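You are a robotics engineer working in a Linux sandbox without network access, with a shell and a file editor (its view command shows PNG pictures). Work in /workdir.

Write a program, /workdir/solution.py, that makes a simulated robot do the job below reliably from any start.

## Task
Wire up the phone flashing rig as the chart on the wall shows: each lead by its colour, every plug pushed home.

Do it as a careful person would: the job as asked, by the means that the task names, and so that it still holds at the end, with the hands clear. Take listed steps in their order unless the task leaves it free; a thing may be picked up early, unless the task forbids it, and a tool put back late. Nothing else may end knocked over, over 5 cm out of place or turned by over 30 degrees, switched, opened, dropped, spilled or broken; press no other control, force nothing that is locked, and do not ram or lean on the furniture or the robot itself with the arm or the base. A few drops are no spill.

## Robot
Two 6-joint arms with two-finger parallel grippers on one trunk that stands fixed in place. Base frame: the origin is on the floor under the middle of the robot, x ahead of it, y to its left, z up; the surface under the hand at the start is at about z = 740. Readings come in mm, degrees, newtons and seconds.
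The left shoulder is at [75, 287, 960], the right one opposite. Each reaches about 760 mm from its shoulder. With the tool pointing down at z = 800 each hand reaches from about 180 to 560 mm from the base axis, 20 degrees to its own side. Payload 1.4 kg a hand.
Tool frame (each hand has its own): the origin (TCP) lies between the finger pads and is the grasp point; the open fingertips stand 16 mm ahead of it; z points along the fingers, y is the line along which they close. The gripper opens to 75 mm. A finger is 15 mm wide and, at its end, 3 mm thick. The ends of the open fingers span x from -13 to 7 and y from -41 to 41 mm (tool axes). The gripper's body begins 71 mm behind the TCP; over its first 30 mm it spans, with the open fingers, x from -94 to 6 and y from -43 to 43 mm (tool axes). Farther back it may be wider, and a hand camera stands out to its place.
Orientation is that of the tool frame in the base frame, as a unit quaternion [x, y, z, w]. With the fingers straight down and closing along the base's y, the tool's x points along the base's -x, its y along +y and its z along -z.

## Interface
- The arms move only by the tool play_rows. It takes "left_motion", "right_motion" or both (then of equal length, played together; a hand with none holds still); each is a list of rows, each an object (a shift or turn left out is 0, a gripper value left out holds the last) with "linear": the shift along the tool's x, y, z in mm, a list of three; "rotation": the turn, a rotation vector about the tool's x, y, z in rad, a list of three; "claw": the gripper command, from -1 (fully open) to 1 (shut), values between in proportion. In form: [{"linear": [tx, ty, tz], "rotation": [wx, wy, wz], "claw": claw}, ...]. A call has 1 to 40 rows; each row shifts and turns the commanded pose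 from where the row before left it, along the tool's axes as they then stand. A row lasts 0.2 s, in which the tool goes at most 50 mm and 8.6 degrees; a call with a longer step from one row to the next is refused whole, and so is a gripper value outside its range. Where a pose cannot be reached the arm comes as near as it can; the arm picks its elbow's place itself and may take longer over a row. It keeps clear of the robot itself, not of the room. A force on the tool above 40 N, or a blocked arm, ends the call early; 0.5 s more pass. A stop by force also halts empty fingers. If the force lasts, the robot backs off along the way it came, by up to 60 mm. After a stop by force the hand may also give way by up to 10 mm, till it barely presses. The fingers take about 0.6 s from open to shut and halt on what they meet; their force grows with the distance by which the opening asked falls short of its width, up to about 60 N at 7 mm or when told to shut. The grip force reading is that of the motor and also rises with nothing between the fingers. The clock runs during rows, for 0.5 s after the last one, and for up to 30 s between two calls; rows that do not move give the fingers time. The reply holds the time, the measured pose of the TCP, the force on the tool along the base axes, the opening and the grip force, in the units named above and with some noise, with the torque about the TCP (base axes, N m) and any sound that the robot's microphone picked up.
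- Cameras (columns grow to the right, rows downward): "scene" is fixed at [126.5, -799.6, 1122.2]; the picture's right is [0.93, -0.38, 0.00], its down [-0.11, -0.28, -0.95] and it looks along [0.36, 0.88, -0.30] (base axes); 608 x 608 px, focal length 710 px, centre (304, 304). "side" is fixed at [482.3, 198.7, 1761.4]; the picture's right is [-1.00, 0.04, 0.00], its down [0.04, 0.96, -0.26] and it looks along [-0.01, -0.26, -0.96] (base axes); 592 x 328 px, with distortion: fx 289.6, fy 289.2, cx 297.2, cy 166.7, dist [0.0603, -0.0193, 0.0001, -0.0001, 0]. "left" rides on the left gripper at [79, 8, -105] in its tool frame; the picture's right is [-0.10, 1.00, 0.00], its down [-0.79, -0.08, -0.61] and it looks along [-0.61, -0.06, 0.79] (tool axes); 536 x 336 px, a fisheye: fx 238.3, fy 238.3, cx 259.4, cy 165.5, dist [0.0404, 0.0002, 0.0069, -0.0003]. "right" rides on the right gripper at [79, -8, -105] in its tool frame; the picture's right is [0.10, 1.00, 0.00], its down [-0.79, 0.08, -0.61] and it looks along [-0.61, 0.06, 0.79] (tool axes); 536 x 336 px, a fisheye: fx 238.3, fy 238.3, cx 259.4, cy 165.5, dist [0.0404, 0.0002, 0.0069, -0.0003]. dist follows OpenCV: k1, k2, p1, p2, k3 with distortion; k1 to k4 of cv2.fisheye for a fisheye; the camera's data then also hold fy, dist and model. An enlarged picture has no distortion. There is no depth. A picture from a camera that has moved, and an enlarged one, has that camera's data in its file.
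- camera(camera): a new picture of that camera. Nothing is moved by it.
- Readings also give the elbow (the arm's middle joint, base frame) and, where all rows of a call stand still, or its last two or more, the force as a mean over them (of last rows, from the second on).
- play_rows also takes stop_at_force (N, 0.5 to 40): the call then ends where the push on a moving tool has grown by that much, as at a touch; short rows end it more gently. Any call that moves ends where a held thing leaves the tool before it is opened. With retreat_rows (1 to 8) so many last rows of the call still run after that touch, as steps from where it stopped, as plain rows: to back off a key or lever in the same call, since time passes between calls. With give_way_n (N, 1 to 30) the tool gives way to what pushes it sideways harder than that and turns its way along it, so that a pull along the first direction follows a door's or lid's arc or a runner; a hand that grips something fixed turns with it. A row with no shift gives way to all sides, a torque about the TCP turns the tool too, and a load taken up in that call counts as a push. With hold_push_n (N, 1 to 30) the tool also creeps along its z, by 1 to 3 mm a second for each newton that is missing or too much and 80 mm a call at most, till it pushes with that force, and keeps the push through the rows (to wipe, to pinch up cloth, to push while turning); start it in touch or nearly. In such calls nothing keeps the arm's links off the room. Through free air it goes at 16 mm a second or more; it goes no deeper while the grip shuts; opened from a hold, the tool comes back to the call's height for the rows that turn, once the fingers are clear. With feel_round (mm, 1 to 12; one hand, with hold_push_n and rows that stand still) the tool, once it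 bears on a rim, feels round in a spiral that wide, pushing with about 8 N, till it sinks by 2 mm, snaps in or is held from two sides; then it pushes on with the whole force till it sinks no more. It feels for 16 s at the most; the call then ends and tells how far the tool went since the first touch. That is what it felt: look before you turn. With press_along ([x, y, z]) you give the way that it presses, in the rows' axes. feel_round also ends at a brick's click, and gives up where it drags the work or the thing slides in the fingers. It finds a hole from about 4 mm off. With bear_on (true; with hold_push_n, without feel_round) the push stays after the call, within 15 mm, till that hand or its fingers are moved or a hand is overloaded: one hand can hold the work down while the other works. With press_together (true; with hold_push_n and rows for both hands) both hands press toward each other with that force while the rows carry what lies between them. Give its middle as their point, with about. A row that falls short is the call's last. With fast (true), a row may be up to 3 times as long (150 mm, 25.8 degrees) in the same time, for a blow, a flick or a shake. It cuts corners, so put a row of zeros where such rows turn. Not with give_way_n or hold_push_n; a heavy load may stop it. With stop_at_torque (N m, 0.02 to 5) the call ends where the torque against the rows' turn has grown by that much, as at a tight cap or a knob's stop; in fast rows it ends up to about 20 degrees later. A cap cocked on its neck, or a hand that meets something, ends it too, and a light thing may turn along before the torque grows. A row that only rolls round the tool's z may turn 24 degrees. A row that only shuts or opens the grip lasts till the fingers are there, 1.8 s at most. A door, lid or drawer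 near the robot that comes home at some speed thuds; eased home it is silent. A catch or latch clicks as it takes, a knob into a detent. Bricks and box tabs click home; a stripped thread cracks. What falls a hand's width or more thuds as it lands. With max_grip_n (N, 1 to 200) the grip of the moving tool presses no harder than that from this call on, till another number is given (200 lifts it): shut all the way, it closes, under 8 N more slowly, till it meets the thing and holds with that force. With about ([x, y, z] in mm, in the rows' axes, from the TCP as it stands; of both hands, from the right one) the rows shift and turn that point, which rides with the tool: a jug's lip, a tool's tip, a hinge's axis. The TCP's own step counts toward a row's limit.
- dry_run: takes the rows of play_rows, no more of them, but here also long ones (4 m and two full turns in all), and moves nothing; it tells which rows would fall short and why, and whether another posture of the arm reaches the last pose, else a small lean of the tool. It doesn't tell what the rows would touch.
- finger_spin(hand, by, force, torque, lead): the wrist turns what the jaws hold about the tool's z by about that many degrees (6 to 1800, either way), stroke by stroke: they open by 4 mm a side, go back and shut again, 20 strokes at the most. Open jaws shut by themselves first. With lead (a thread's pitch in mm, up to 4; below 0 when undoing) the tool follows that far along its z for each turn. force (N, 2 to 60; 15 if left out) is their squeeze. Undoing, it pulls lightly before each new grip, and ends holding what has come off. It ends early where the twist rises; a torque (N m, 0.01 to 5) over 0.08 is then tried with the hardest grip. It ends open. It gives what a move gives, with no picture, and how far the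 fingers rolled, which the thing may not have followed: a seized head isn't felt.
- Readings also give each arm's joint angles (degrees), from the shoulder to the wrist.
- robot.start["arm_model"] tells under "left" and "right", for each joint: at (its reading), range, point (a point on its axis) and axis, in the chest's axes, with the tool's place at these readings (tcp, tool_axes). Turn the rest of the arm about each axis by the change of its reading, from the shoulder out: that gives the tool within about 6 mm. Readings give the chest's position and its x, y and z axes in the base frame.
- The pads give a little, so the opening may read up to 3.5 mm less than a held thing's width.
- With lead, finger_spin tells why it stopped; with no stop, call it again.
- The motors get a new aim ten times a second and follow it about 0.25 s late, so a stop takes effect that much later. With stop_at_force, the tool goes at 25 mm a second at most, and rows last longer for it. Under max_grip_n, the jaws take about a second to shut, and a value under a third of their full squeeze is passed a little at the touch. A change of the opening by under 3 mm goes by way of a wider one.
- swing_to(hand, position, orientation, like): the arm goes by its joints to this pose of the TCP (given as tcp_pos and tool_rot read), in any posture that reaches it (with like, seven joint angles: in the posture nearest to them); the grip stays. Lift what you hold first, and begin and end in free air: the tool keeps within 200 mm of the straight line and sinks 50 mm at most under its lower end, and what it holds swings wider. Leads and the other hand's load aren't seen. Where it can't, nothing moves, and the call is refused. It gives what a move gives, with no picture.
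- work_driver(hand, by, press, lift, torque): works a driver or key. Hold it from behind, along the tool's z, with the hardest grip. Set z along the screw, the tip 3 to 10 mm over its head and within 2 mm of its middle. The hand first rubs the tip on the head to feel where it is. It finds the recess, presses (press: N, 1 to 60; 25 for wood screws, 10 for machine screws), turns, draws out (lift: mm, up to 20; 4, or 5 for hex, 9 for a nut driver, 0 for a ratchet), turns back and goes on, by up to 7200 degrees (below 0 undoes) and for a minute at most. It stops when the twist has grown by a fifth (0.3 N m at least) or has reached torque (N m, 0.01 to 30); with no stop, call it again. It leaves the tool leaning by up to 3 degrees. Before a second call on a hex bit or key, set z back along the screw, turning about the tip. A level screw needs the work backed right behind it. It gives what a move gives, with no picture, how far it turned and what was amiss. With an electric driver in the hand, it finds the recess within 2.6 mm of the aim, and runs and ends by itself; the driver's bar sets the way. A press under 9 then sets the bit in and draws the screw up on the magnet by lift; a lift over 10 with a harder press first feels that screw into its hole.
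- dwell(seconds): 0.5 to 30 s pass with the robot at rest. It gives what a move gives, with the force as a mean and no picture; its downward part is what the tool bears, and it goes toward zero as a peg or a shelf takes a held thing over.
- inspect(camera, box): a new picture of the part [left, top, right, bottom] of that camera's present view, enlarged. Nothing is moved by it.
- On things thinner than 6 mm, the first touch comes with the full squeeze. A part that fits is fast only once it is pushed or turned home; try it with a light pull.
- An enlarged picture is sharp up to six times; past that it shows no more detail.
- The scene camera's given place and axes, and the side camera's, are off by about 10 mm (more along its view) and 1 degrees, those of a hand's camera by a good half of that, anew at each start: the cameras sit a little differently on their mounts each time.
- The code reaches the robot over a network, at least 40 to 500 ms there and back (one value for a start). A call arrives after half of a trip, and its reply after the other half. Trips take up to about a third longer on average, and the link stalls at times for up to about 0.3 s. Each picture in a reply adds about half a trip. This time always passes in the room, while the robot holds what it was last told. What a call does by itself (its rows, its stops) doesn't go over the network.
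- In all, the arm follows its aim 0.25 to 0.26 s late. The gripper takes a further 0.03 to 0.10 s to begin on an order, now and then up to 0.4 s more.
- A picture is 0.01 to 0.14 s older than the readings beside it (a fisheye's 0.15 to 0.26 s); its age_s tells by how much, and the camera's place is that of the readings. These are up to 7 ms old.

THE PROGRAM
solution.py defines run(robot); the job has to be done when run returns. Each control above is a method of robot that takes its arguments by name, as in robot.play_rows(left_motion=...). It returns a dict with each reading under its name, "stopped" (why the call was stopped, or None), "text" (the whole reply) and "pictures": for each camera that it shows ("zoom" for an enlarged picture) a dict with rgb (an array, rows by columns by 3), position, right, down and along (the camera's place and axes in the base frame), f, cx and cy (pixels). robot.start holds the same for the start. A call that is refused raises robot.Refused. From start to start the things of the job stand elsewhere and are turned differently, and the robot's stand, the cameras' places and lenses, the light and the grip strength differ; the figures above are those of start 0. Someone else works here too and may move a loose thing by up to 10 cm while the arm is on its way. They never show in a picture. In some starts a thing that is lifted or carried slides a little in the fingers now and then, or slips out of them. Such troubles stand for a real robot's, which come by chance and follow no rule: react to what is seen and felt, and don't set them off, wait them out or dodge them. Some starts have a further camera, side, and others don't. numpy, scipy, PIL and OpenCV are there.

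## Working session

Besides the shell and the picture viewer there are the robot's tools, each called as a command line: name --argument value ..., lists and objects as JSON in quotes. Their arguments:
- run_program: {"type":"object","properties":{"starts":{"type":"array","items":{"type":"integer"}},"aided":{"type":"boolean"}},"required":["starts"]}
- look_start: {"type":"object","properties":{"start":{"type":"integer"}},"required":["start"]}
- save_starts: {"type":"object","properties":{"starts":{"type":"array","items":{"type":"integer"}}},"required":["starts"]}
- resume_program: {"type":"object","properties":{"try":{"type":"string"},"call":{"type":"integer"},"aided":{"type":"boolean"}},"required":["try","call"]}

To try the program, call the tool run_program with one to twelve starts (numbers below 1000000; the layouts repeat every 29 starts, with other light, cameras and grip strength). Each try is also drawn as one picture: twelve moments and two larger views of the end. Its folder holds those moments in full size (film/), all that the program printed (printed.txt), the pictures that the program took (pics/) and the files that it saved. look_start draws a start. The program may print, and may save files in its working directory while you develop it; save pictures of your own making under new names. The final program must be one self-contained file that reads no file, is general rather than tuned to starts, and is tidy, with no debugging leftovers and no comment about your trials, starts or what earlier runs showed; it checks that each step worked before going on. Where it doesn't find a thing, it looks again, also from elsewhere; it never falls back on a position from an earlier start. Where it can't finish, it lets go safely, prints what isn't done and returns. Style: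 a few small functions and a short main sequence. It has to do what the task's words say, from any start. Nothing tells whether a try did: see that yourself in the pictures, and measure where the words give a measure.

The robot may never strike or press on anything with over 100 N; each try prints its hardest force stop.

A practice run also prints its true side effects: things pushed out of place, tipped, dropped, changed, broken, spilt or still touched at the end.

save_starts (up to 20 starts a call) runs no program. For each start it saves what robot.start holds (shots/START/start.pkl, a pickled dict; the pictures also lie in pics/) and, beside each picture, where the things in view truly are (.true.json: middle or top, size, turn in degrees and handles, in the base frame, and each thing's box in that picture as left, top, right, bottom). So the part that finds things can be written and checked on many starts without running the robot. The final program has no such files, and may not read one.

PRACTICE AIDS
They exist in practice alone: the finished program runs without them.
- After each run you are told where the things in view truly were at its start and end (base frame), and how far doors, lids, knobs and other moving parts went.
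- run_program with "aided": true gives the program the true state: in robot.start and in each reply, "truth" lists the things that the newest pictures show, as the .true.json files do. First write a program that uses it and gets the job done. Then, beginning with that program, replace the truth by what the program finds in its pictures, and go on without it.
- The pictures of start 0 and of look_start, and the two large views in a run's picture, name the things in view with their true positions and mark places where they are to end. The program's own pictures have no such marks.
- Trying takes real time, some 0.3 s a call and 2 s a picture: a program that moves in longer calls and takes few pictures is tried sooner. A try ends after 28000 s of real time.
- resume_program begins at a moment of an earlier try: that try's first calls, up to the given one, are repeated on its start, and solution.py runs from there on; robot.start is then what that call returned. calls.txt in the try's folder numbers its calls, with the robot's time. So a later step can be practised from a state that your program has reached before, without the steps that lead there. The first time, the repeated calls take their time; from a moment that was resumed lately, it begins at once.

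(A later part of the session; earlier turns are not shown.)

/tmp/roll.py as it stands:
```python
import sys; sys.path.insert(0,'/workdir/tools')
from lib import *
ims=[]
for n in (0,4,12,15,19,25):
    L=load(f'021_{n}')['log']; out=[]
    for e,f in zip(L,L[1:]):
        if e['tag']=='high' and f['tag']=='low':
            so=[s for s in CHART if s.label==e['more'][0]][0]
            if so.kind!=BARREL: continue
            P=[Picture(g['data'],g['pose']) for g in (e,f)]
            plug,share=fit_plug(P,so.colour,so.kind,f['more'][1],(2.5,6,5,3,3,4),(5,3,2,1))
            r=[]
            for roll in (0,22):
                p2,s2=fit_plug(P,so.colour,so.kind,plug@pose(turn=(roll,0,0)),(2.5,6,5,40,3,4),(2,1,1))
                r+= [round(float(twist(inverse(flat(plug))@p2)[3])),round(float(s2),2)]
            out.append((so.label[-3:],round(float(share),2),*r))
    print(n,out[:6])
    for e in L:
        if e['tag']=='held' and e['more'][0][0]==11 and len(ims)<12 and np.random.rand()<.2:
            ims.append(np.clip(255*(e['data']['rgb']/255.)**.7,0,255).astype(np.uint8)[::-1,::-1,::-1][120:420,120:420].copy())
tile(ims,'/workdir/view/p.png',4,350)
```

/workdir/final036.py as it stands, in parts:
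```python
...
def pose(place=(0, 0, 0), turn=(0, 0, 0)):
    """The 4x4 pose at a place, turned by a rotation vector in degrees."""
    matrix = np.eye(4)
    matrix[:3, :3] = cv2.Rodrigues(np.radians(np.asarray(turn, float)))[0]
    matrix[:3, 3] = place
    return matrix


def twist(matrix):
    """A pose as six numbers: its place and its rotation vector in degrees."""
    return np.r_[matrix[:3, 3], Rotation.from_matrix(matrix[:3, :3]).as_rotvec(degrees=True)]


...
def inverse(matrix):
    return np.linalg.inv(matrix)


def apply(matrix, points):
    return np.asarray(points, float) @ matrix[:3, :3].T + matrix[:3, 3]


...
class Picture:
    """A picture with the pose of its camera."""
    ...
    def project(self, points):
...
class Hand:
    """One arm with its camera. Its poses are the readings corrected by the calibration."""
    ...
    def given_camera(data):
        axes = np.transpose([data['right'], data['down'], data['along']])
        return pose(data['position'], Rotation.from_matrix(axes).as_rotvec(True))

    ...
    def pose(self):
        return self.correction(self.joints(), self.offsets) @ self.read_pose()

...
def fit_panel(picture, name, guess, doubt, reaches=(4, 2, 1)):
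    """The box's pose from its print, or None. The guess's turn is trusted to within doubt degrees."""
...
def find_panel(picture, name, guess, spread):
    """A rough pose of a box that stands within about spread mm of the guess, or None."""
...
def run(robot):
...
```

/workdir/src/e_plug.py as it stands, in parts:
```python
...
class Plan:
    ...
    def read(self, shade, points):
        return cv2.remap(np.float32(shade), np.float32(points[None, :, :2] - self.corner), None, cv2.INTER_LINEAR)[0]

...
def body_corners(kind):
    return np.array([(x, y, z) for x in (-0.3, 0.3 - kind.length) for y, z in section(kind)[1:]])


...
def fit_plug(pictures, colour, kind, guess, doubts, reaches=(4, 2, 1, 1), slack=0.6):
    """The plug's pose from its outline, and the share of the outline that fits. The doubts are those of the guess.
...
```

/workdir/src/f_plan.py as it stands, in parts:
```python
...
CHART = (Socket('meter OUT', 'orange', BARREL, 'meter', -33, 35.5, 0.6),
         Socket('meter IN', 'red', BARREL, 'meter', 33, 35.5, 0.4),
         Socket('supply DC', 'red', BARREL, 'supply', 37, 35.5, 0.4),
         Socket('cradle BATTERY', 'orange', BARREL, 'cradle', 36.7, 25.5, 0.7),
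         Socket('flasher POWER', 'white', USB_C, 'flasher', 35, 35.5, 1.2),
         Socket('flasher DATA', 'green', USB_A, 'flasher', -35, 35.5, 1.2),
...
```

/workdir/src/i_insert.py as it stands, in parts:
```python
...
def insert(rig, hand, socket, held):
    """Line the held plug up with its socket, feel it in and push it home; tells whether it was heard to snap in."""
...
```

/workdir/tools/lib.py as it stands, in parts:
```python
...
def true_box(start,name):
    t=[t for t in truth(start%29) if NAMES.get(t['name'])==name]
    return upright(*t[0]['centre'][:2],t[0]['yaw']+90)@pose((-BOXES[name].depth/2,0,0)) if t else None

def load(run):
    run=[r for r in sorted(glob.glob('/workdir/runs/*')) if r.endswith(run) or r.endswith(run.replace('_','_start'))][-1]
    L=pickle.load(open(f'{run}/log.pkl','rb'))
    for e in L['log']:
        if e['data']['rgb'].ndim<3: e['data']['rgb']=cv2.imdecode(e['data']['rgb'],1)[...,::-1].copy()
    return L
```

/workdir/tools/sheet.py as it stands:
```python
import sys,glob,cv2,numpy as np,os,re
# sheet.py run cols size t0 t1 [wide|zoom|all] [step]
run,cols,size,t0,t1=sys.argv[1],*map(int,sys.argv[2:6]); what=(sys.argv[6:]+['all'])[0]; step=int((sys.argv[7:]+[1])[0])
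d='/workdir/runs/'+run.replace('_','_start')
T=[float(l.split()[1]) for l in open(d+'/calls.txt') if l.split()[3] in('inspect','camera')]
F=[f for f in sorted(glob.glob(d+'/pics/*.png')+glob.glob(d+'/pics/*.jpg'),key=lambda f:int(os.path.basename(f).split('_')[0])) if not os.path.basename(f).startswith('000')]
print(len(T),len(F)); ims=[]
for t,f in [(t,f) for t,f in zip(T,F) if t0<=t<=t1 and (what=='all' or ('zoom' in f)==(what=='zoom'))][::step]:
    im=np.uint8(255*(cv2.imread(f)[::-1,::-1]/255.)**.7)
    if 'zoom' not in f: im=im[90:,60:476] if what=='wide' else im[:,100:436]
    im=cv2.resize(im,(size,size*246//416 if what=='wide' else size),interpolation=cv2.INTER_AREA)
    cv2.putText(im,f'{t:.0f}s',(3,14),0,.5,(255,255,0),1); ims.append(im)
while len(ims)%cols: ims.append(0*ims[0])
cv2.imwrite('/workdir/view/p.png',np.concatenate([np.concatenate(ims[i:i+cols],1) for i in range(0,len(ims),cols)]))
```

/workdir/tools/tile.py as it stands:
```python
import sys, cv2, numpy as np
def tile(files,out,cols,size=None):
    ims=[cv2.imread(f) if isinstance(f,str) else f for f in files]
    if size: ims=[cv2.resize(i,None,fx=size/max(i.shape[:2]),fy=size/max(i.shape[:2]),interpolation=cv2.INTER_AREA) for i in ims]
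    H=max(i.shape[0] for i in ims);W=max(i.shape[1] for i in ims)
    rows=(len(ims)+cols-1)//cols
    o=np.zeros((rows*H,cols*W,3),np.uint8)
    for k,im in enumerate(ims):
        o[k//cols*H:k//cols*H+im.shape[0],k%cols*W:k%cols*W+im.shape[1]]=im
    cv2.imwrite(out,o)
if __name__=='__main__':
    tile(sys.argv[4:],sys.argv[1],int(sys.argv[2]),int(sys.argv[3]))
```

View /workdir/view/p.png

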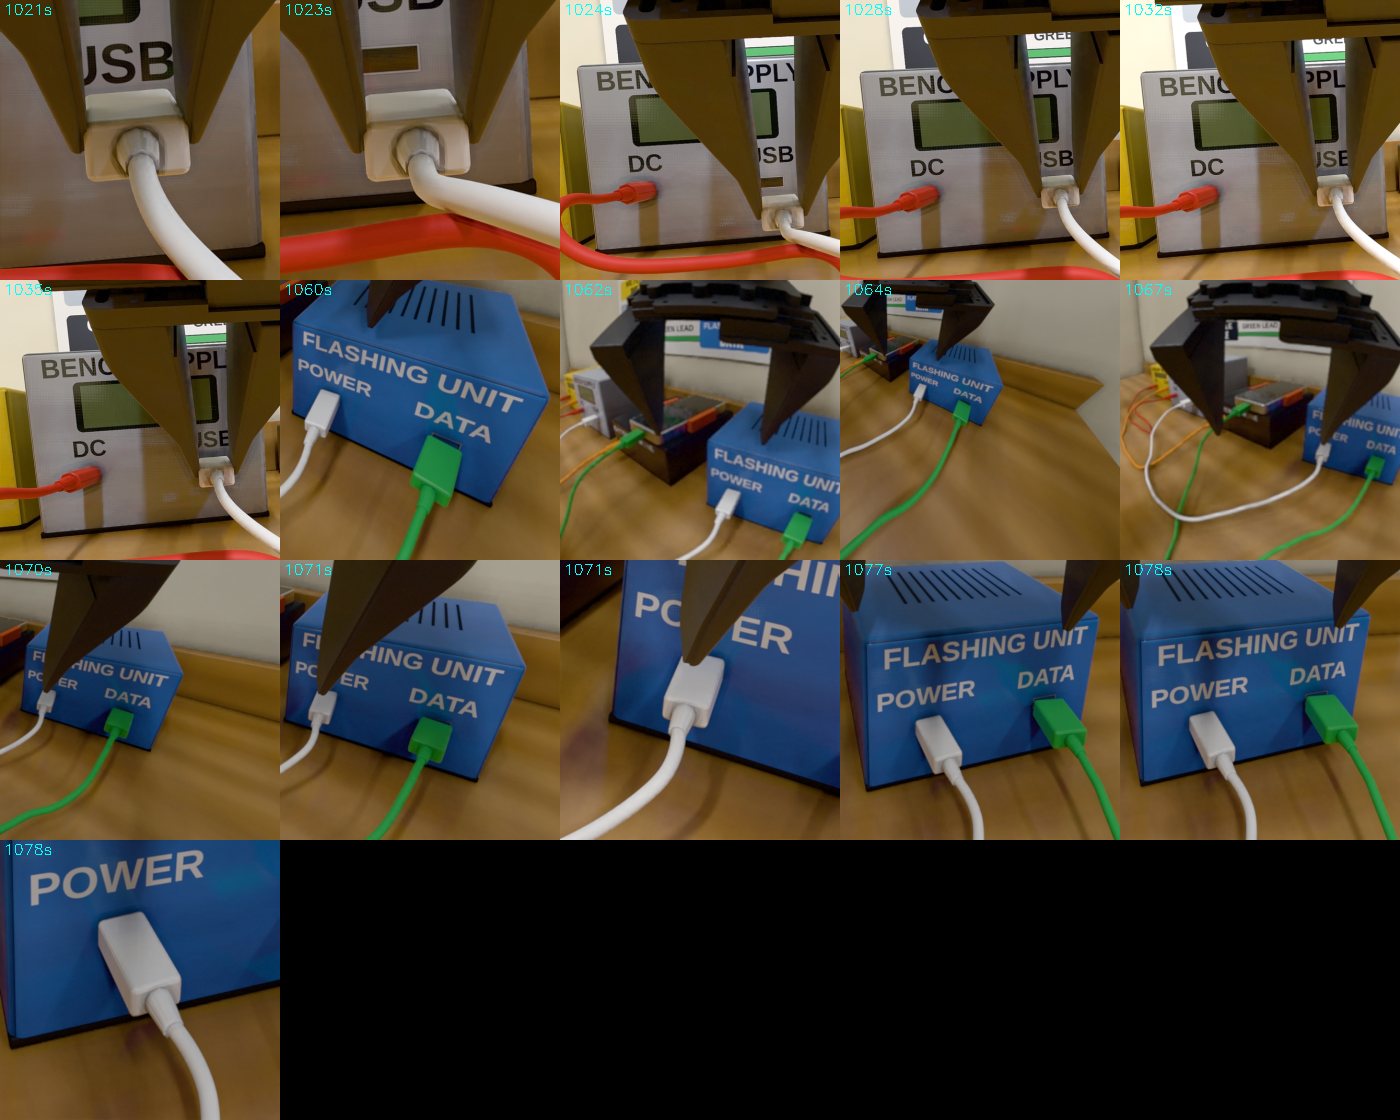

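```bash
cd /workdir && python3 tools/sheet.py 037_213 7 200 670 800 all 1 && awk '$2>670 && $2<800' runs/037_start213/calls.txt | tr '\n' ';'; cat src/e_plug.py
```

```text
392 392
445 671.0 s play_rows;446 671.3 s inspect;447 672.8 s play_rows;448 674.0 s play_rows;449 675.2 s play_rows;450 675.5 s inspect;451 677.0 s play_rows;452 678.2 s play_rows;453 678.5 s inspect;454 680.0 s play_rows;455 680.3 s inspect;456 681.8 s play_rows;457 682.1 s inspect;458 683.6 s play_rows;459 683.9 s inspect;460 685.5 s play_rows;461 685.8 s inspect;462 687.3 s play_rows;463 696.3 s play_rows;464 696.6 s inspect;465 701.0 s play_rows;466 704.7 s play_rows;467 706.7 s play_rows;468 709.1 s play_rows;469 711.6 s play_rows;470 713.2 s play_rows;471 715.0 s play_rows;472 716.5 s play_rows;473 718.4 s play_rows;474 719.8 s play_rows;475 721.4 s play_rows;476 721.7 s inspect;477 722.4 s inspect;478 723.0 s inspect;479 724.4 s play_rows;480 726.8 s play_rows;481 728.2 s play_rows;482 728.5 s inspect;483 729.1 s inspect;484 729.8 s inspect;485 731.4 s play_rows;486 733.6 s play_rows;487 733.9 s camera;488 734.5 s inspect;489 736.1 s play_rows;490 736.4 s camera;491 737.0 s inspect;492 740.0 s play_rows;493 742.6 s play_rows;494 744.4 s play_rows;495 744.7 s camera;496 747.6 s play_rows;497 750.2 s play_rows;498 750.5 s camera;499 752.8 s play_rows;500 753.1 s camera;501 753.7 s inspect;502 755.7 s play_rows;503 756.0 s camera;504 758.7 s play_rows;505 759.0 s camera;506 759.7 s inspect;507 762.5 s play_rows;508 762.8 s camera;509 763.4 s inspect;510 765.9 s play_rows;511 766.2 s camera;512 767.0 s inspect;513 770.0 s play_rows;514 773.6 s play_rows;515 774.6 s play_rows;516 775.6 s play_rows;517 776.6 s play_rows;518 777.6 s play_rows;519 778.0 s camera;520 781.9 s play_rows;521 785.7 s play_rows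;522 786.0 s camera;523 786.7 s inspect;524 790.9 s play_rows;525 793.4 s play_rows;526 793.7 s camera;527 796.1 s play_rows;528 796.4 s camera;529 799.3 s play_rows;530 799.6 s camera;
# ---------------------------------------------------------------- seeing the plugs
# A plug's frame lies in the middle of its body's front: x along the metal tip, y across its width, z up.
Kind = namedtuple('Kind', 'width height length tip')
BARREL, USB_A, USB_C, LEAD = Kind(11, 11, 28, 10), Kind(17, 10, 27, 10), Kind(14, 9, 27, 7), Kind(4.5, 4.5, 0, 0)
OCTAGON = np.array([(np.cos(angle), np.sin(angle)) for angle in np.linspace(0, 2 * np.pi, 9)])
COLOURS = {'red', 'orange', 'white', 'green'}


def edgewise(kind):
    """The shape of a plug that stands on its narrow side."""
    return kind._replace(width=kind.height, height=kind.width)


def strength(rgb, colour):
    """How strongly each pixel shows a lead's colour."""
    r, g, b = np.moveaxis(rgb.astype(np.float32), -1, 0)
    amber = np.minimum(r - g, g - b)
    return {'red': r - 2 * g + b, 'orange': 1.2 * amber + np.minimum(0.8 * r, 4 * amber), 'white': np.minimum(r, b),
            'green': 2 * (g - np.maximum(r, b))}[colour].clip(0)


def disc(size):
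    return cv2.getStructuringElement(cv2.MORPH_ELLIPSE, (size, size))


def block(near, far, half, low, high):
    return np.array(list(product((near, far), (-half, half), (low, high))), float)


class Plan:
    """The table as a picture shows it, seen from above at 1 px a mm, with a map for each lead's colour."""
    LEVEL = TABLE + 5

    def __init__(self, picture, solids, middle, half):
        self.corner, self.eye = np.subtract(middle[:2], half), picture.pose[:3, 3]
        x, y = np.meshgrid(*(low + np.arange(2.0 * size) for low, size in zip(self.corner, half)))
        points = np.dstack([x, y, np.full_like(x, self.LEVEL)])
        rgb, clear = picture.sample(points), np.ones(picture.rgb.shape[:2], np.uint8)
        for place, corners in solids:
            inside = apply(place, np.linspace(corners[:, None], corners[None], 5).reshape(-1, 3))
            inside = inside[apply(inverse(picture.pose), inside)[:, 2] > 20]
            if len(inside):
                cv2.fillConvexPoly(clear, cv2.convexHull(np.int32(picture.project(inside))), 0)
        self.seen = (cv2.remap(clear, np.float32(picture.project(points)), None, cv2.INTER_NEAREST) > 0) & (rgb.max(2) > 45)
        wood = np.where(self.seen[..., None], rgb, np.median(rgb[self.seen], axis=0) if self.seen.any() else 0)
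        wood = cv2.medianBlur(np.uint8(wood), 45)
        self.maps = {colour: self.seen * np.float32(np.clip(
            2.5 * (strength(rgb, colour) - strength(wood, colour)) / (wood[..., 0] + 10.0) - 0.25, 0, 1)) for colour in COLOURS}
        self.rgb = rgb

    def plugs(self, colour, kind):
        """Rough poses of the plugs of that colour and about that shape."""
        bridged = cv2.morphologyEx(self.maps[colour], cv2.MORPH_CLOSE, disc(17))
        shade, found = np.pad(np.where(cv2.dilate(self.others(colour), disc(5)) > 0.4, bridged, self.maps[colour]), 50), []
        thick = cv2.morphologyEx(shade, cv2.MORPH_OPEN, disc(9))
        _, _, stats, middles = cv2.connectedComponentsWithStats(np.uint8(thick > 0.35))
        for column, row in np.int32(middles[1:][stats[1:, cv2.CC_STAT_AREA] > 70]):
            window, middle = shade[row - 48:row + 49, column - 48:column + 49], self.corner + (column - 50, row - 50)
            slant = (middle - self.eye[:2]) / (self.eye[2] - self.LEVEL)
            scores = np.array([cv2.matchTemplate(window, stencil(kind, yaw, slant), cv2.TM_CCORR) for yaw in range(0, 360, 6)])
            turn, y, x = np.unravel_index(scores.argmax(), scores.shape)
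            plug = upright(*middle + (x - 12, y - 12), 6 * turn, TABLE + kind.height / 2) @ pose((kind.length / 2, 0, 0))
            if scores.max() > (0.5 if self.shows(plug) else 0.62) and all(distance(plug, other) > 15 for other in found):
                found.append(plug)
        return found

    def others(self, colour):
        return np.max([self.maps[other] for other in COLOURS - {colour}], axis=0)

    def read(self, shade, points):
        return cv2.remap(np.float32(shade), np.float32(points[None, :, :2] - self.corner), None, cv2.INTER_LINEAR)[0]

    def shows(self, plug):
        return self.read(self.seen, around(plug, 25)).all()

    def clutter(self, colours, place, near, far, half, height=0):
        """The area in mm2 that leads of these colours, at this height, cover of a strip along a place's x."""
        points = apply(place, list(product(np.arange(near, far), np.arange(-half, half), [0])))
        points += (points - self.eye) * height / (self.eye[2] - self.LEVEL - height)
        return sum(np.sum(self.read(self.maps[colour], points) > 0.5) for colour in colours)

    def strands(self, colour):
        """Poses on a lead of this colour, about every 20 mm."""
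        points, found = self.corner + np.argwhere(self.maps[colour] > 0.6)[:, ::-1], []
        for middle in points[::10]:
            patch = points[np.linalg.norm(points - middle, axis=1) < 12]
            (thin, long), axes = np.linalg.eigh(np.cov(patch.T, bias=True))
            place = upright(*patch.mean(0), np.degrees(np.arctan2(*axes[::-1, 1])), TABLE + LEAD.height / 2)
            if thin < 4 and long > 35 and all(distance(place, other) > 18 for other in found):
                found.append(place)
        return found


def stencil(kind, yaw, slant):
    """Weights that answer to a plug's body with its lead behind it and none of its colour beside or before it."""
    def shadow(corners):
        points, mask = apply(upright(0, 0, yaw, 0) @ pose((kind.length / 2, 0, 0)), corners), np.zeros((73, 73), np.uint8)
        cv2.fillConvexPoly(mask, cv2.convexHull(np.int32(16 * (points[:, :2] + points[:, 2:] * slant + 36))), 1, shift=4)
        return mask
    body, lead = shadow(body_corners(kind)), shadow(block(-kind.length - 16, -kind.length, 1.5, 0, 0))
    core, spine = cv2.erode(body, np.ones((3, 3))), shadow(block(-60, 0, 2.5, 0, 0))
    ring = cv2.dilate(body, np.ones((11, 11))) > cv2.dilate(body, np.ones((3, 3))) + cv2.dilate(spine, np.ones((5, 5)))
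    parts = ((0.1, core), (0.6, core > spine), (0.3, lead > body), (-0.6, ring), (-0.3, shadow(block(8, 18, 4, 0, 0)) > body))
    return np.float32(sum(weight * part / max(part.sum(), 1) for weight, part in parts))


def around(plug, margin):
    return apply(plug, block(-14 - margin, margin - 14, margin, -6, 6))


def section(kind):
    """The closed outline of a body's cross-section, the top first."""
    half, top = kind.width / 2, kind.height / 2
    roof = np.array([(half, top - 0.7), (half - 0.7, top), (0.7 - half, top), (-half, top - 0.7)])
    return 5.75 * OCTAGON if kind == BARREL else np.r_[roof, -roof, roof[:1]]


def body_corners(kind):
    return np.array([(x, y, z) for x in (-0.3, 0.3 - kind.length) for y, z in section(kind)[1:]])


def match_outline(picture, colour, kind, place, reach):
    """Points on the rim of the plug's body, the outward ways from them, and the pixels where its colour ends."""
    corners = body_corners(kind)
    pixels = picture.project(apply(place, corners))
    px_per_mm = picture.data['f'] / np.linalg.norm(place[:3, 3] - picture.pose[:3, 3])
    hull, points, normals = cv2.convexHull(np.float32(pixels), returnPoints=False).ravel(), [], []
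    for a, b in zip(hull, np.roll(hull, -1)):
        (dx, dy), length = pixels[b] - pixels[a], np.linalg.norm(pixels[b] - pixels[a])
        for part in np.arange(0.7, length / px_per_mm - 0.6, 0.7) * px_per_mm / length:
            points.append(corners[a] + part * (corners[b] - corners[a]))
            normals.append((dy / length, -dx / length))
    points, normals = np.array(points), np.array(normals)
    steps = np.arange(-reach - 0.3, reach + 0.3, 0.05) * px_per_mm
    lines = picture.project(apply(place, points))[:, None] + steps[:, None] * normals[:, None]
    shade = cv2.GaussianBlur(strength(picture.rgb, colour), (0, 0), 1)
    profiles = cv2.remap(shade, np.float32(lines), None, cv2.INTER_LINEAR, borderMode=cv2.BORDER_REPLICATE)
    drops = cv2.blur(profiles[:, :-12] - profiles[:, 12:], (3, 1))
    sharp = drops.max(1) > 0.3 * np.percentile(drops.max(1), 75) + 4
    ends = lines[np.arange(len(lines)), drops.argmax(1) + 6]
    picture.debug = ends[sharp]
    return points[sharp], normals[sharp], ends[sharp], px_per_mm, len(points)


def fit_plug(pictures, colour, kind, guess, doubts, reaches=(4, 2, 1, 1), slack=0.6):
    """The plug's pose from its outline, and the share of the outline that fits. The doubts are those of the guess.
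    Shade and gloss may widen or narrow each outline a little, and each picture may be off by its slack."""
    middle, values = pose((-kind.length / 2, 0, 0)), np.zeros(6 + 4 * len(pictures))

    def placed(values):
        return guess @ middle @ nudge(values) @ inverse(middle)

    def misses(values):
        parts = []
        for picture, (points, normals, ends, px_per_mm, _), own in zip(pictures, matches, values[6:].reshape(-1, 4)):
            off = (picture.project(apply(placed(values), points)) - ends) / px_per_mm + own[:2] + own[2:] * normals
            parts.append((off * normals).sum(1) / 0.25)
        return np.concatenate(parts)
    for reach in reaches:
        matches = [match_outline(picture, colour, kind, placed(values), reach) for picture in pictures]
        if any(len(points) < 10 for points, *_ in matches):
            return guess, 0
        values, left = settle(misses, values, np.r_[doubts, [slack, slack, slack / 2, slack / 2] * len(pictures)] / 4, 5)
    return placed(values), np.sum(np.abs(left) < 2) / sum(count for *_, count in matches)


def plug_edges(kind):
    """Short pieces of the edges that show from behind a held plug: its rear face, its front's top, its sleeve's end."""
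    pieces = []
    for x, rim in ((0.5 - kind.length, section(kind)), (-0.5, section(kind)[1:4]), (-kind.length - 11, 2.8 * OCTAGON)):
        for a, b in zip(rim, rim[1:]):
            ends = np.linspace((x, *a), (x, *b), round(np.linalg.norm(b - a) / 3.5) + 1)
            pieces += [np.linspace(c, d, 6)[1:-1] for c, d in zip(ends, ends[1:])]
    return np.array(pieces)


def fit_held(pictures, kind, guess):
    """The pose of the plug between the fingers, where it may sit higher or lower and pitched, and how well that fits.
    The pictures show it against different backgrounds; only edges that are in all of them count."""
    images = [cv2.GaussianBlur(np.log(np.float32(picture.rgb) + 20), (0, 0), 1) for picture in pictures]
    pieces, rear = plug_edges(kind), pose((-kind.length, 0, 0))

    def fitness(place):
        pixels = pictures[0].project(apply(place, pieces))
        along = pixels[:, -1:] - pixels[:, :1]
        across = 3 * along[..., ::-1] * (1, -1) / np.linalg.norm(along, axis=2, keepdims=True)
        sides = np.array([[cv2.remap(image, np.float32(pixels + side * across), None, cv2.INTER_LINEAR) for image in images]
                          for side in (-1, 1)])
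        return np.tanh(np.linalg.norm(np.mean(sides[0] - sides[1], axis=2), axis=2).min(0) / 0.25).mean()
    best, coarse = np.zeros(3), ((-0.5, 0.5), np.arange(-7, 7.1, 0.4), np.arange(-33, 33.1, 1.5))
    for steps in (coarse, np.outer((0.3, 0.15, 0.5), np.arange(-2, 3))):
        tries = best + list(product(*steps))
        places = [guess @ rear @ pose((0, y, z), (0, pitch, 0)) @ inverse(rear) for y, z, pitch in tries]
        scores = np.array([fitness(place) for place in places]) - 0.006 * np.minimum(np.abs(tries[:, 2]), 15)
        best = tries[scores.argmax()]
    return places[scores.argmax()], scores.max()
```

View /workdir/view/p.png

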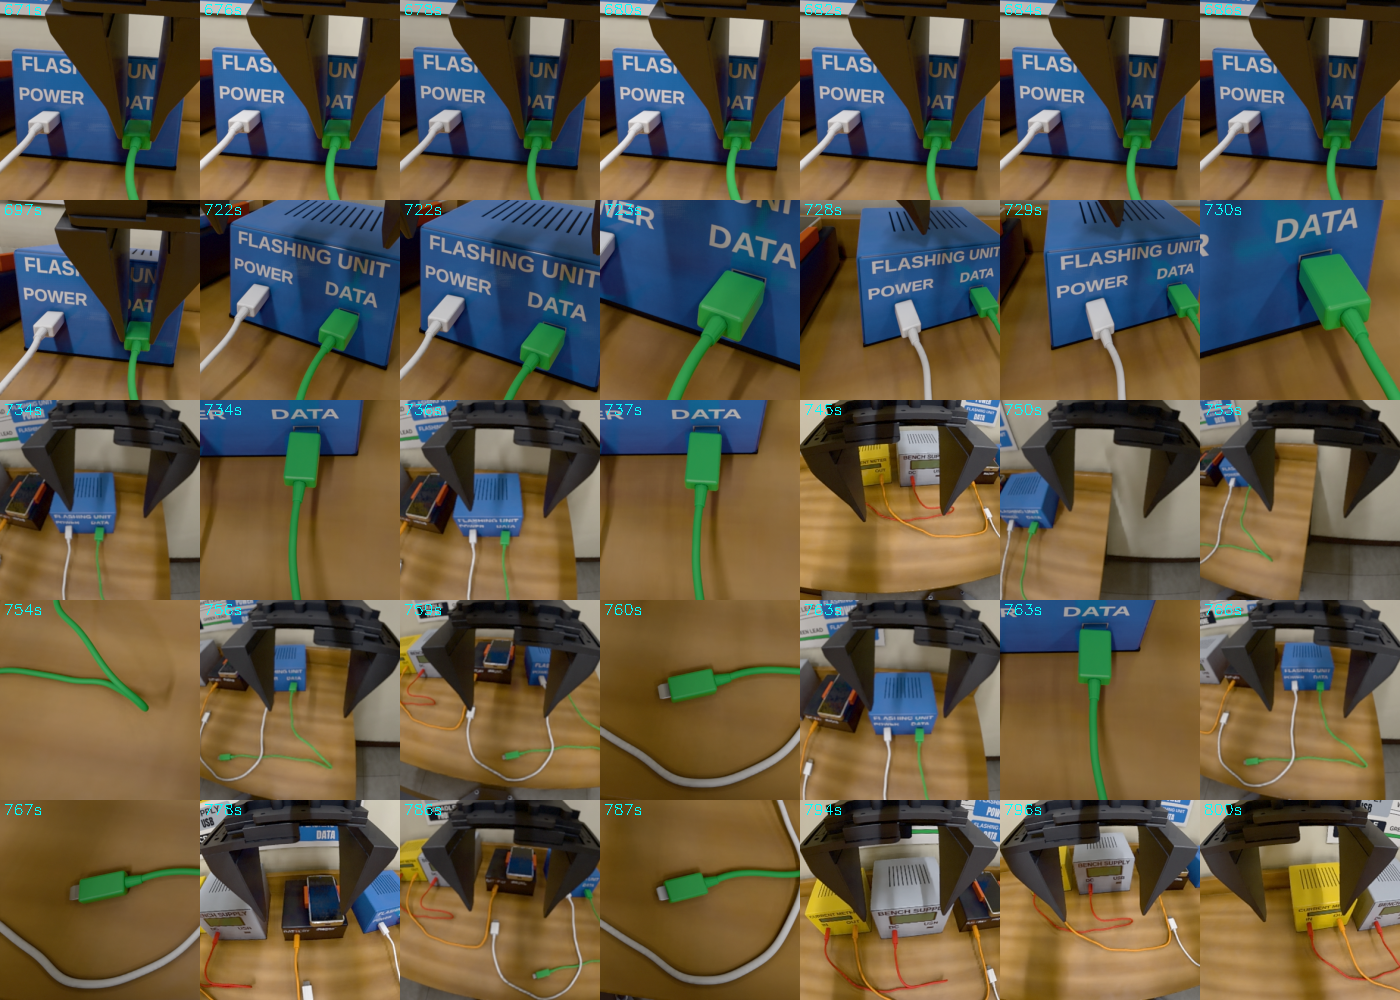

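```bash
cd /workdir && cat tools/lib.py; cat src/y_log.py; cat src/d_calib.py; ls runs/037_start213/pics | sed -n 1,12p; cat runs/037_start213/pics/$(ls runs/037_start213/pics | grep zoom | grep json | head -1); ls dev tools
```

```text
import glob,pickle,sys,json
sys.path.insert(0,'/workdir/tools')
exec(''.join(open(p).read() for p in sorted(glob.glob('/workdir/src/[a-y]_*.py'))).replace('@ATLAS@',open('/workdir/src/atlas.txt').read()))
from tile import tile
from truth import truth
np.set_printoptions(precision=1,suppress=True,linewidth=200)
NAMES={'current meter':'meter','bench supply':'supply','phone cradle':'cradle','flashing unit':'flasher'}
def true_box(start,name):
    t=[t for t in truth(start%29) if NAMES.get(t['name'])==name]
    return upright(*t[0]['centre'][:2],t[0]['yaw']+90)@pose((-BOXES[name].depth/2,0,0)) if t else None

def load(run):
    run=[r for r in sorted(glob.glob('/workdir/runs/*')) if r.endswith(run) or r.endswith(run.replace('_','_start'))][-1]
    L=pickle.load(open(f'{run}/log.pkl','rb'))
    for e in L['log']:
        if e['data']['rgb'].ndim<3: e['data']['rgb']=cv2.imdecode(e['data']['rgb'],1)[...,::-1].copy()
    return L


import time
T0 = time.time()
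LOG = []
CALLS = [0]


class Counted:
    def __init__(self, robot):
        self.robot, self.start, self.Refused, self.t, self.limit = robot, robot.start, robot.Refused, 0, 1900

    def clock(self):
        import time
        return f't={self.t} real={time.time() - T0:.0f} cpu={time.process_time():.0f}'

    def __getattr__(self, name):
        def call(**options):
            CALLS[0] += 1
            if self.t > self.limit: raise TimeoutError('dev time limit')
            reply = getattr(self.robot, name)(**options)
            self.t = reply.get('t', self.t)
            if reply.get('stopped') and 'sank' not in reply['stopped']: note('STOP', CALLS[0], reply['stopped'][:110])
            if reply.get('heard') and 'feel_round' not in options: note('HEARD', CALLS[0], reply['heard'])
            return reply
        return call


HANDS, plain_run = {}, globals().get('run')


def run(robot):
    robot = Counted(robot)
    try:
        plain_run(robot)
    except TimeoutError as error:
        print(error)
    finally:
        dump(robot, cal=[(h.mount, h.offsets) for h in HANDS.values()])


def log(tag, hand, picture, *more):
    HANDS[hand.side] = hand
    more = tuple(m.label if isinstance(m, Socket) else m for m in more)
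    LOG.append(dict(tag=tag, side=hand.side, data=dict(picture.data, rgb=cv2.imencode('.jpg', picture.rgb[..., ::-1], [cv2.IMWRITE_JPEG_QUALITY, 98, cv2.IMWRITE_JPEG_SAMPLING_FACTOR, cv2.IMWRITE_JPEG_SAMPLING_FACTOR_444])[1]), pose=picture.pose, joints=picture.joints, tool=picture.tool, call=CALLS[0], truth=hand.reply.get('truth'),
                    true=hand.pose(), gap=hand.reading('finger_gap'), more=more, note=getattr(picture, 'note', None), score=getattr(picture, 'score', None)))
    if tag not in ('tips', 'sight', 'panel', 'over'): note(f'[{len(LOG) - 1} {tag}]')


def checkpoint(rig, **more):
    import pickle
    if 'socket' in more: more['socket'] = more['socket'][0]
    pickle.dump(dict(cal=[(h.mount, h.offsets) for h in rig.hands], boxes=rig.boxes,
                     filled={s.label: v for s, v in rig.filled.items()}, hints=rig.hints, **more), open(f'cp{CALLS[0]}.pkl', 'wb'))
    note(f'[cp{CALLS[0]}]')


def restore(robot, run, call):
    import pickle
    D = pickle.load(open(f'/workdir/runs/{run}/cp{call}.pkl', 'rb'))
    robot = Counted(robot)
    robot.start, CALLS[0] = pickle.load(open(f'/workdir/runs/{run}/log.pkl', 'rb'))['start'], call
    hands = Hand(robot, 'left'), Hand(robot, 'right')
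    reply = robot.dwell(seconds=.5)
    for h, (m, o) in zip(hands, D['cal']):
        h.mount, h.offsets, h.reply = m, o, reply
    rig = Rig(hands, D['boxes'])
    rig.filled, rig.hints = {s: D['filled'][s.label] for s in CHART if s.label in D['filled']}, D['hints']
    if 'socket' in D: D['socket'] = [s for s in CHART if s.label == D['socket']][0]
    if 'hand' in D: D['hand'] = hands[D['hand'] == 'right']
    return rig, D


def dump(robot, **more):
    import pickle
    pickle.dump(dict(log=LOG, start=robot.start, **more), open('log.pkl', 'wb'))


def note(*what):
    with np.printoptions(precision=1, suppress=True, linewidth=220), open('notes.txt', 'a') as file:
        print(*[round(float(w), 2) if isinstance(w, (float, np.floating)) else w for w in what], file=file, end=' ' if str(what[0])[0] == '[' and len(what) == 1 and isinstance(what[0], str) else '\n')


# ---------------------------------------------------------------- calibration
FINGERTIPS = np.array([[3.5, -41.4, 16.0], [3.5, 41.4, 16.0]])
Sighting = namedtuple('Sighting', 'hand joints slack name box')


def rest(hand):
    hand.travel(aimed((370, 400 * hand.sign, 960), 20 * hand.sign, 50))


def see_fingertips(hand):
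    """Where the open fingertips show in the hand's camera, against two stretches of wall: x/z and y/z of each."""
    greys = []
    for yaw, tilt in ((15, 60), (30, 70)):
        hand.move(aimed((380, 400 * hand.sign, 980), yaw * hand.sign, tilt))
        picture = hand.picture(hand.enlarge((160, 70, 360, 270)))
        log('tips', hand, picture)
        greys.append(cv2.GaussianBlur(picture.rgb.max(2), (0, 0), 1))
    grey = np.max(greys, axis=0)
    _, labels, stats, _ = cv2.connectedComponentsWithStats(np.uint8(grey < 0.55 * np.percentile(grey, 70)))
    fingers = np.isin(labels, [i for i in np.unique(labels[-1]) if i and stats[i, cv2.CC_STAT_AREA] > 3000])
    tops = np.where(fingers.any(0), fingers.argmax(0), len(grey))
    tips = []
    for columns in np.array_split(np.arange(len(tops)), 2):
        top = tops[columns].min()
        tips.append((columns[tops[columns] <= top + 2].mean(), top))
    return (np.array(tips) - (picture.data['cx'], picture.data['cy'])) / picture.data['f']


def sight_box(hand, name, guess, spread):
    """Look closely at a box's panel; gives its pose, or None."""
    picture = hand.zoom(panel_outline(name, guess, spread / 2 + 10))
    rough = find_panel(picture, name, guess, spread)
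    place = None if rough is None else fit_panel(picture, name, rough, 15)
    log('sight', hand, picture, name, place)
    return place


def view_of(box, yaw=0, tilt=50, lean=0):
    """A pose from which the panel shows just below the fingertips."""
    return box @ aimed(PANEL_MIDDLE, yaw, tilt, lean) @ pose((-9, 0, -120))


def level(place):
    return upright(place[0, 3], place[1, 3], heading(place))


def calibrate(hands, sightings, boxes):
    """Fit the joints' offsets, the cameras' mounts and the boxes' places to all that was seen."""
    names, middle = sorted({s.name for s in sightings}), pose(PANEL_MIDDLE)

    def misses(values):
        places = {name: upright(*three) for name, three in zip(names, values[24:].reshape(-1, 3))}
        parts = []
        for hand, own in zip(hands, values[:24].reshape(2, 12)):
            mount = hand.nominal_mount @ nudge(own)
            tips = apply(inverse(mount), FINGERTIPS)
            parts.append((tips[:, :2] / tips[:, 2:] - hand.tips).ravel() / 0.002)
            for s in (s for s in sightings if s.hand is hand):
                seen = hand.forward(s.joints + own[6:])[0] @ s.slack @ mount @ s.box
                parts.append(twist(inverse(places[s.name] @ middle) @ seen @ middle) / (2.5, 3, 2, 0.5, 0.7, 0.5))
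        return np.concatenate(parts)
    start = [(*twist(inverse(hand.nominal_mount) @ hand.mount), *hand.offsets) for hand in hands]
    start += [(*boxes[name][:2, 3], heading(boxes[name])) for name in names]
    doubts = [9, 9, 9, 0.8, 0.8, 0.8, 1, 1.2, 1.2, 5, 3, 3] * 2 + [1e4] * 3 * len(names)
    values, left = settle(misses, np.concatenate(start), doubts, 4)
    for hand, own in zip(hands, values[:24].reshape(2, 12)):
        hand.mount, hand.offsets = hand.nominal_mount @ nudge(own), own[6:]
    boxes.update({name: upright(*three) for name, three in zip(names, values[24:].reshape(-1, 3))})


def search_box(hand, name, boxes):
    """A rough pose of a box, from wide pictures taken near where it should stand in the row."""
    row = list(BOXES)
    y = np.mean([place[1, 3] + 170 * row.index(other) for other, place in boxes.items()] or [245]) - 170 * row.index(name)
    for x, aside in product((370, 320), (0, 70, -70)):
        hand.move(aimed((x, hand.sign * max(hand.sign * (y + aside), -120), 900), 0, 50))
        place = find_panel(hand.look(), name, upright(500, y + aside, 0), 130)
        if place is not None:
            return level(place)
    raise Trouble(f'the {name} could not be found')


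def survey(hands):
    """Find the four boxes, and calibrate both arms on them."""
    views = ((1, 0, 50, 0, 0), (0, 0, 50, 0, 0), (0, 30, 45, 15, 0), (0, -25, 38, -15, 0), (0, 0, 45, 0, 90),
             (1, -30, 55, 10, 0), (1, 25, 45, -15, 0), (2, -15, 45, 0, 0), (1, -10, 35, 0, 70))
    boxes, sightings = {}, []
    for hand in hands:
        hand.tips = see_fingertips(hand)
    calibrate(hands, sightings, boxes)
    for hand in hands:
        for index, yaw, tilt, lean, back in views:
            name = list(BOXES)[::hand.sign][index]
            if name not in boxes:
                boxes[name] = search_box(hand, name, boxes)
            hand.move(view_of(boxes[name], yaw * hand.sign, tilt, lean * hand.sign) @ pose((0, 0, -back)))
            place = sight_box(hand, name, boxes[name], 36)
            if place is None:  # the box may have been moved
                boxes[name], sightings = search_box(hand, name, boxes), [s for s in sightings if s.name != name]
                continue
            slack = inverse(hand.forward(hand.joints())[0]) @ hand.read_pose()
            sightings.append(Sighting(hand, hand.joints(), slack, name, inverse(hand.pose() @ hand.mount) @ place))
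            calibrate(hands, sightings, boxes)
        rest(hand)
        if sum(s.hand is hand for s in sightings) < 3:
            raise Trouble(f'the {hand.side} arm could not be calibrated')
    return boxes
000_left.json
000_left.png
000_right.json
000_right.png
000_scene.json
000_scene.png
000_side.json
000_side.png
002_zoom.json
002_zoom.png
004_zoom.json
004_zoom.png
{"position": [251.7, 374.2, 962.6], "right": [-0.2084, 0.9745, 0.0833], "down": [-0.1038, -0.1067, 0.9889], "along": [0.9725, 0.1973, 0.1234], "f": 568.8, "cx": 266.1, "cy": 254.4, "age_s": 0.197}dev:
catch.py
drag.py
edge.py
latch.py
roll.py
seat.py

tools:
aim.py
build.py
dev.py
ed.py
ends.py
faces0.pkl
faces1.pkl
feel.py
feeltime.py
final.py
held.py
kin.py
lastpic.py
lib.py
mkatlas.py
mktemp.py
mktemp2.py
montage.py
names.py
orange.py
pairs.py
pairs2.py
pick.py
plans.py
probe.py
pushes.py
relays.py
replan.py
seats.py
sec.py
sheet.py
show.py
story.py
story2.py
tags.py
thread.py
tile.py
truth.py
where.py
```

```bash
cd /workdir && nproc && ls runs/037_start213/pics | grep -E '^(47[5-9]|48[0-9])_' ; cat tools/seats.py; cat dev/edge.py dev/roll.py; cat tools/truth.py
```

```text
2
476_zoom.json
476_zoom.png
479_zoom.json
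479_zoom.png
482_zoom.json
482_zoom.png
484_zoom.json
484_zoom.png
487_zoom.json
487_zoom.png
489_zoom.json
489_zoom.png
import sys,glob,re,numpy as np
np.set_printoptions(precision=1,suppress=True,linewidth=200)
rows=[]
for b in sys.argv[1].split(','):
  for f in sorted(glob.glob(f'/workdir/runs/{b}_*')):
    for m in re.finditer(r'seat (\w+ \w+) \[([^\]]*)\] ([\d.]+) proud (-?[\d.]+)',open(f+'/notes.txt').read()):
        rows.append((f.split('/')[-1],m[1],np.array(m[2].split(),float),float(m[3]),float(m[4])))
for lab in sorted({r[1] for r in rows}):
    A=np.array([np.r_[r[4],r[2][1:],r[3]*10] for r in rows if r[1]==lab and r[3]>.55 and r[4]<.7])
    print(lab,len(A),'med',np.median(A,0),'sd',A.std(0))
for r in rows:
    if r[3]>.3 and r[4]<.7 and (np.hypot(*r[2][1:3])>1.5 or np.hypot(*r[2][4:])>4 or r[3]<.75): print(*r)


# ---------------------------------------------------------------- the job

def free_hands(hands):
    """Open both hands and take them clear of the work."""
    for hand in hands:
        for step in (lambda: hand.grip(min(75, hand.reading('finger_gap') + 14)), lambda: rest(hand)):
            try:
                step()
            except Trouble as trouble:
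                print(trouble)


def attempt(rig, step, socket, *more):
    """Do a step at a socket; if it goes wrong, let go and tell so."""
    note('=====', socket.label if step is connect else 'check ' + socket.label, rig.hands[0].robot.clock())
    try:
        step(rig, socket, *more)
        return True
    except Trouble as trouble:
        note('TROUBLE', trouble)
        free_hands(rig.hands)
        return False




class Flat(Exception):
    pass


def stop_carry(rig, hand, socket, held):
    note('RESULT flat grip', hand.reading('finger_gap'))
    let_go(hand)
    raise Flat


def run(robot):
    global carry
    robot = Counted(robot)
    robot.limit = 1100
    hands = Hand(robot, 'left'), Hand(robot, 'right')
    try:
        rig = Rig(hands, survey(hands))
        first, second = CHART[5], CHART[6]
        attempt(rig, connect, first, 0)
        carry = stop_carry
        anchor = rig.place(first)
        for cycle in range(20):
            note('===== MAKE', second.label, robot.clock())
            try:
                for _ in range(3):
                    plug, plan = find_plug(rig, second)
                    d = distance(plug, anchor)
                    note('dist', d, twist(plug))
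                    if d < 225:
                        break
                    spots = [upright(x, y, h, plug[2, 3]) for x in range(265, 330, 15) for y in range(-300, 100, 15) for h in (70, 80, 90)]
                    spots = [p for p in spots if d - 75 < distance(p, anchor) < max(d - 45, 222) and p[1, 3] > anchor[1, 3] + 40]
                    spots.sort(key=lambda p: distance(p, plug) + abs(heading(p) - 82))
                    for way in islice(moving_grasps(rig, second.kind, plug, spots[:20]), 1):
                        note('make', way[0].side, way[1], twist(way[2]))
                        transfer(rig, second.kind, plug, *way, False)
                        rig.hints['green'].append(way[2])
                        break
                    else:
                        note('no make')
                        break
                for failures in range(5):
                    attempt(rig, connect, second, failures)
            except Flat:
                pass
            except Trouble as trouble:
                note('TROUBLE', trouble)
                free_hands(hands)
    except (Trouble, TimeoutError) as trouble:
        print(trouble)
    finally:
        dump(robot, cal=[(h.mount, h.offsets) for h in hands])


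# ---------------------------------------------------------------- the job

def free_hands(hands):
    """Open both hands and take them clear of the work."""
    for hand in hands:
        for step in (lambda: hand.grip(min(75, hand.reading('finger_gap') + 14)), lambda: rest(hand)):
            try:
                step()
            except Trouble as trouble:
                print(trouble)


def attempt(rig, step, socket, *more):
    """Do a step at a socket; if it goes wrong, let go and tell so."""
    note('=====', socket.label if step is connect else 'check ' + socket.label, rig.hands[0].robot.clock())
    try:
        step(rig, socket, *more)
        return True
    except Trouble as trouble:
        note('TROUBLE', trouble)
        free_hands(rig.hands)
        return False




class Flat(Exception):
    pass


def stop_carry(rig, hand, socket, held):
    note('RESULT flat grip', hand.reading('finger_gap'))
    let_go(hand)
    raise Flat


def make_edge(rig, socket):
    plug, plan = find_plug(rig, socket)
    relay(rig, socket, plug, plan, (85, -85))


def run(robot):
    global carry
    robot = Counted(robot)
    robot.limit = 800
    carry = stop_carry
    hands = Hand(robot, 'left'), Hand(robot, 'right')
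    try:
        rig = Rig(hands, survey(hands))
        for socket in [CHART[i] for i in (5, 4, 6, 7)] * 5:
            attempt(rig, make_edge, socket)
            try:
                for failures in range(5):
                    attempt(rig, connect, socket, failures)
            except Flat:
                pass
    except (Trouble, TimeoutError) as trouble:
        print(trouble)
    finally:
        dump(robot, cal=[(h.mount, h.offsets) for h in hands])
import json,glob,pickle,numpy as np
def truth(i):
    out={}
    for f in glob.glob(f'/workdir/shots/{i}/pics/*.true.json'):
        for t in json.load(open(f))['things']:
            out[(t['name'],tuple(t['centre']))]=t
    return list(out.values())
if __name__=='__main__':
  for i in range(29):
    T=truth(i); s=pickle.load(open(f'/workdir/shots/{i}/start.pkl','rb'))
    print(i, list(s['pictures']), s['left_tcp_pos'], s['right_tcp_pos'], s['chest position'])
    print('   ',' | '.join(f"{t['name'][:5]} {t['centre'][0]:.0f},{t['centre'][1]:.0f},{t['centre'][2]:.0f} {t['yaw']:.0f}" for t in sorted(T,key=lambda t:-t['centre'][1]) if 'lead' not in t['name'] and 'plug' not in t['name']), {tuple(t['size']) for t in T if 'lead' not in t['name'] and 'plug' not in t['name']} if i<3 else '')
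    print('   ',' | '.join(f"{t['name'][:1]}{t['size'][0]:.0f} {t['centre'][0]:.0f},{t['centre'][1]:.0f},{t['centre'][2]:.0f} {t['yaw']:.0f}" for t in sorted(T,key=lambda t:(t['name'],-t['centre'][1])) if 'plug' in t['name']))
```

```bash
cd /workdir && cat > tools/reseat.py <<'EOF'
import sys; sys.path.insert(0,'/workdir/tools')
exec(open('/workdir/tools/lib.py').read())
import os
def shots(run):
    d='/workdir/runs/'+run.replace('_','_start')
    T=[float(l.split()[1]) for l in open(d+'/calls.txt') if l.split()[3] in('inspect','camera')]
    F=[f for f in sorted(glob.glob(d+'/pics/*.png')+glob.glob(d+'/pics/*.jpg'),key=lambda f:int(os.path.basename(f).split('_')[0])) if not os.path.basename(f).startswith('000')]
    return dict(zip(T,F))
def pic(f):
    data=json.load(open(f[:-4]+'.json')); data['rgb']=cv2.imread(f)[...,::-1].copy()
    return Picture(data,Hand.given_camera(data))
def seat_pics(run,socket,times):
    S=shots(run); T=list(S); out=[]
    for t in times:
        i=int(np.argmin(np.abs(np.array(T)-t))); p=pic(S[T[i-1]])
        rough=find_panel(p,socket.box,true_box(int(run.split('_')[1]),socket.box),60)
        place=fit_panel(p,socket.box,rough,15)
        q=pic(S[T[i]]); out.append(Picture(q.data,inverse(place@pose((0,socket.y,socket.z)))@q.pose))
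    return out
if __name__=='__main__':
    s=CHART[5]; P=seat_pics('037_213',s,(723,729.8))
    for g in [pose(),pose((-4,0,0)),pose((-8,0,0)),pose((-4,0,0),(0,-8,0)),pose((-5,0,-1),(0,-12,0))]:
        plug,share=fit_plug(P,s.colour,s.kind,g,(12,6,6,40,20,20),(8,4,2,1,1),0.8)
        print(twist(g),twist(plug),share)
        for p in P:
            plug,share=fit_plug([p],s.colour,s.kind,g,(12,6,6,40,20,20),(8,4,2,1,1),0.8); print('    ',twist(plug),share)
    plug,share=fit_plug(P,s.colour,s.kind,pose(),(12,6,6,40,20,20),(8,4,2,1,1),0.8)
    ims=[]
    for p in P:
        im=p.rgb[...,::-1].copy(); cv2.polylines(im,[cv2.convexHull(np.int32(p.project(apply(plug,body_corners(s.kind)))))],1,(255,0,255),1)
        for e in p.debug: cv2.circle(im,tuple(np.int32(e)),1,(0,255,255))
        ims.append(im[::-1,::-1])
    cv2.imwrite('view/p.png',np.concatenate(ims,1))
EOF
python3 tools/reseat.py
```

```text
[0. 0. 0. 0. 0. 0.] [-5.9  0.6  0.5 -1.1  1.9 -5.5] 0.8582995951417004
     [-4.1  0.8 -0.5 -1.7  1.1 -6. ] 0.8934426229508197
     [-4.6 -0.1 -0.6 -0.4  0.8 -4.6] 0.8125
[-4.  0.  0.  0.  0.  0.] [-5.9  0.6  0.6 -1.1  1.9 -5.5] 0.8582995951417004
     [-4.6  0.7 -0.2 -1.7  1.4 -5.9] 0.9016393442622951
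     [-4.8 -0.  -0.4 -0.5  0.9 -4.7] 0.8125
[-8.  0.  0.  0.  0.  0.] [-6.   0.6  0.6 -1.1  1.9 -5.5] 0.8582995951417004
     [-5.   0.6  0.1 -1.7  1.4 -5.9] 0.9016393442622951
     [-5.   0.1 -0.2 -0.6  1.1 -4.8] 0.8125
[-4.  0.  0.  0. -8.  0.] [-5.9  0.6  0.5 -1.1  1.9 -5.5] 0.8548387096774194
     [-3.8  0.8 -0.8 -1.8  1.  -6.1] 0.8934426229508197
     [-4.2 -0.3 -0.9 -0.5  0.6 -4.5] 0.813953488372093
[ -5.   0.  -1.   0. -12.   0.] [-5.8  0.6  0.5 -1.1  1.9 -5.5] 0.8548387096774194
     [-3.3  0.9 -1.2 -1.9  0.9 -6.1] 0.8852459016393442
     [-3.8 -0.6 -1.3 -0.3  0.3 -4.4] 0.8125
```

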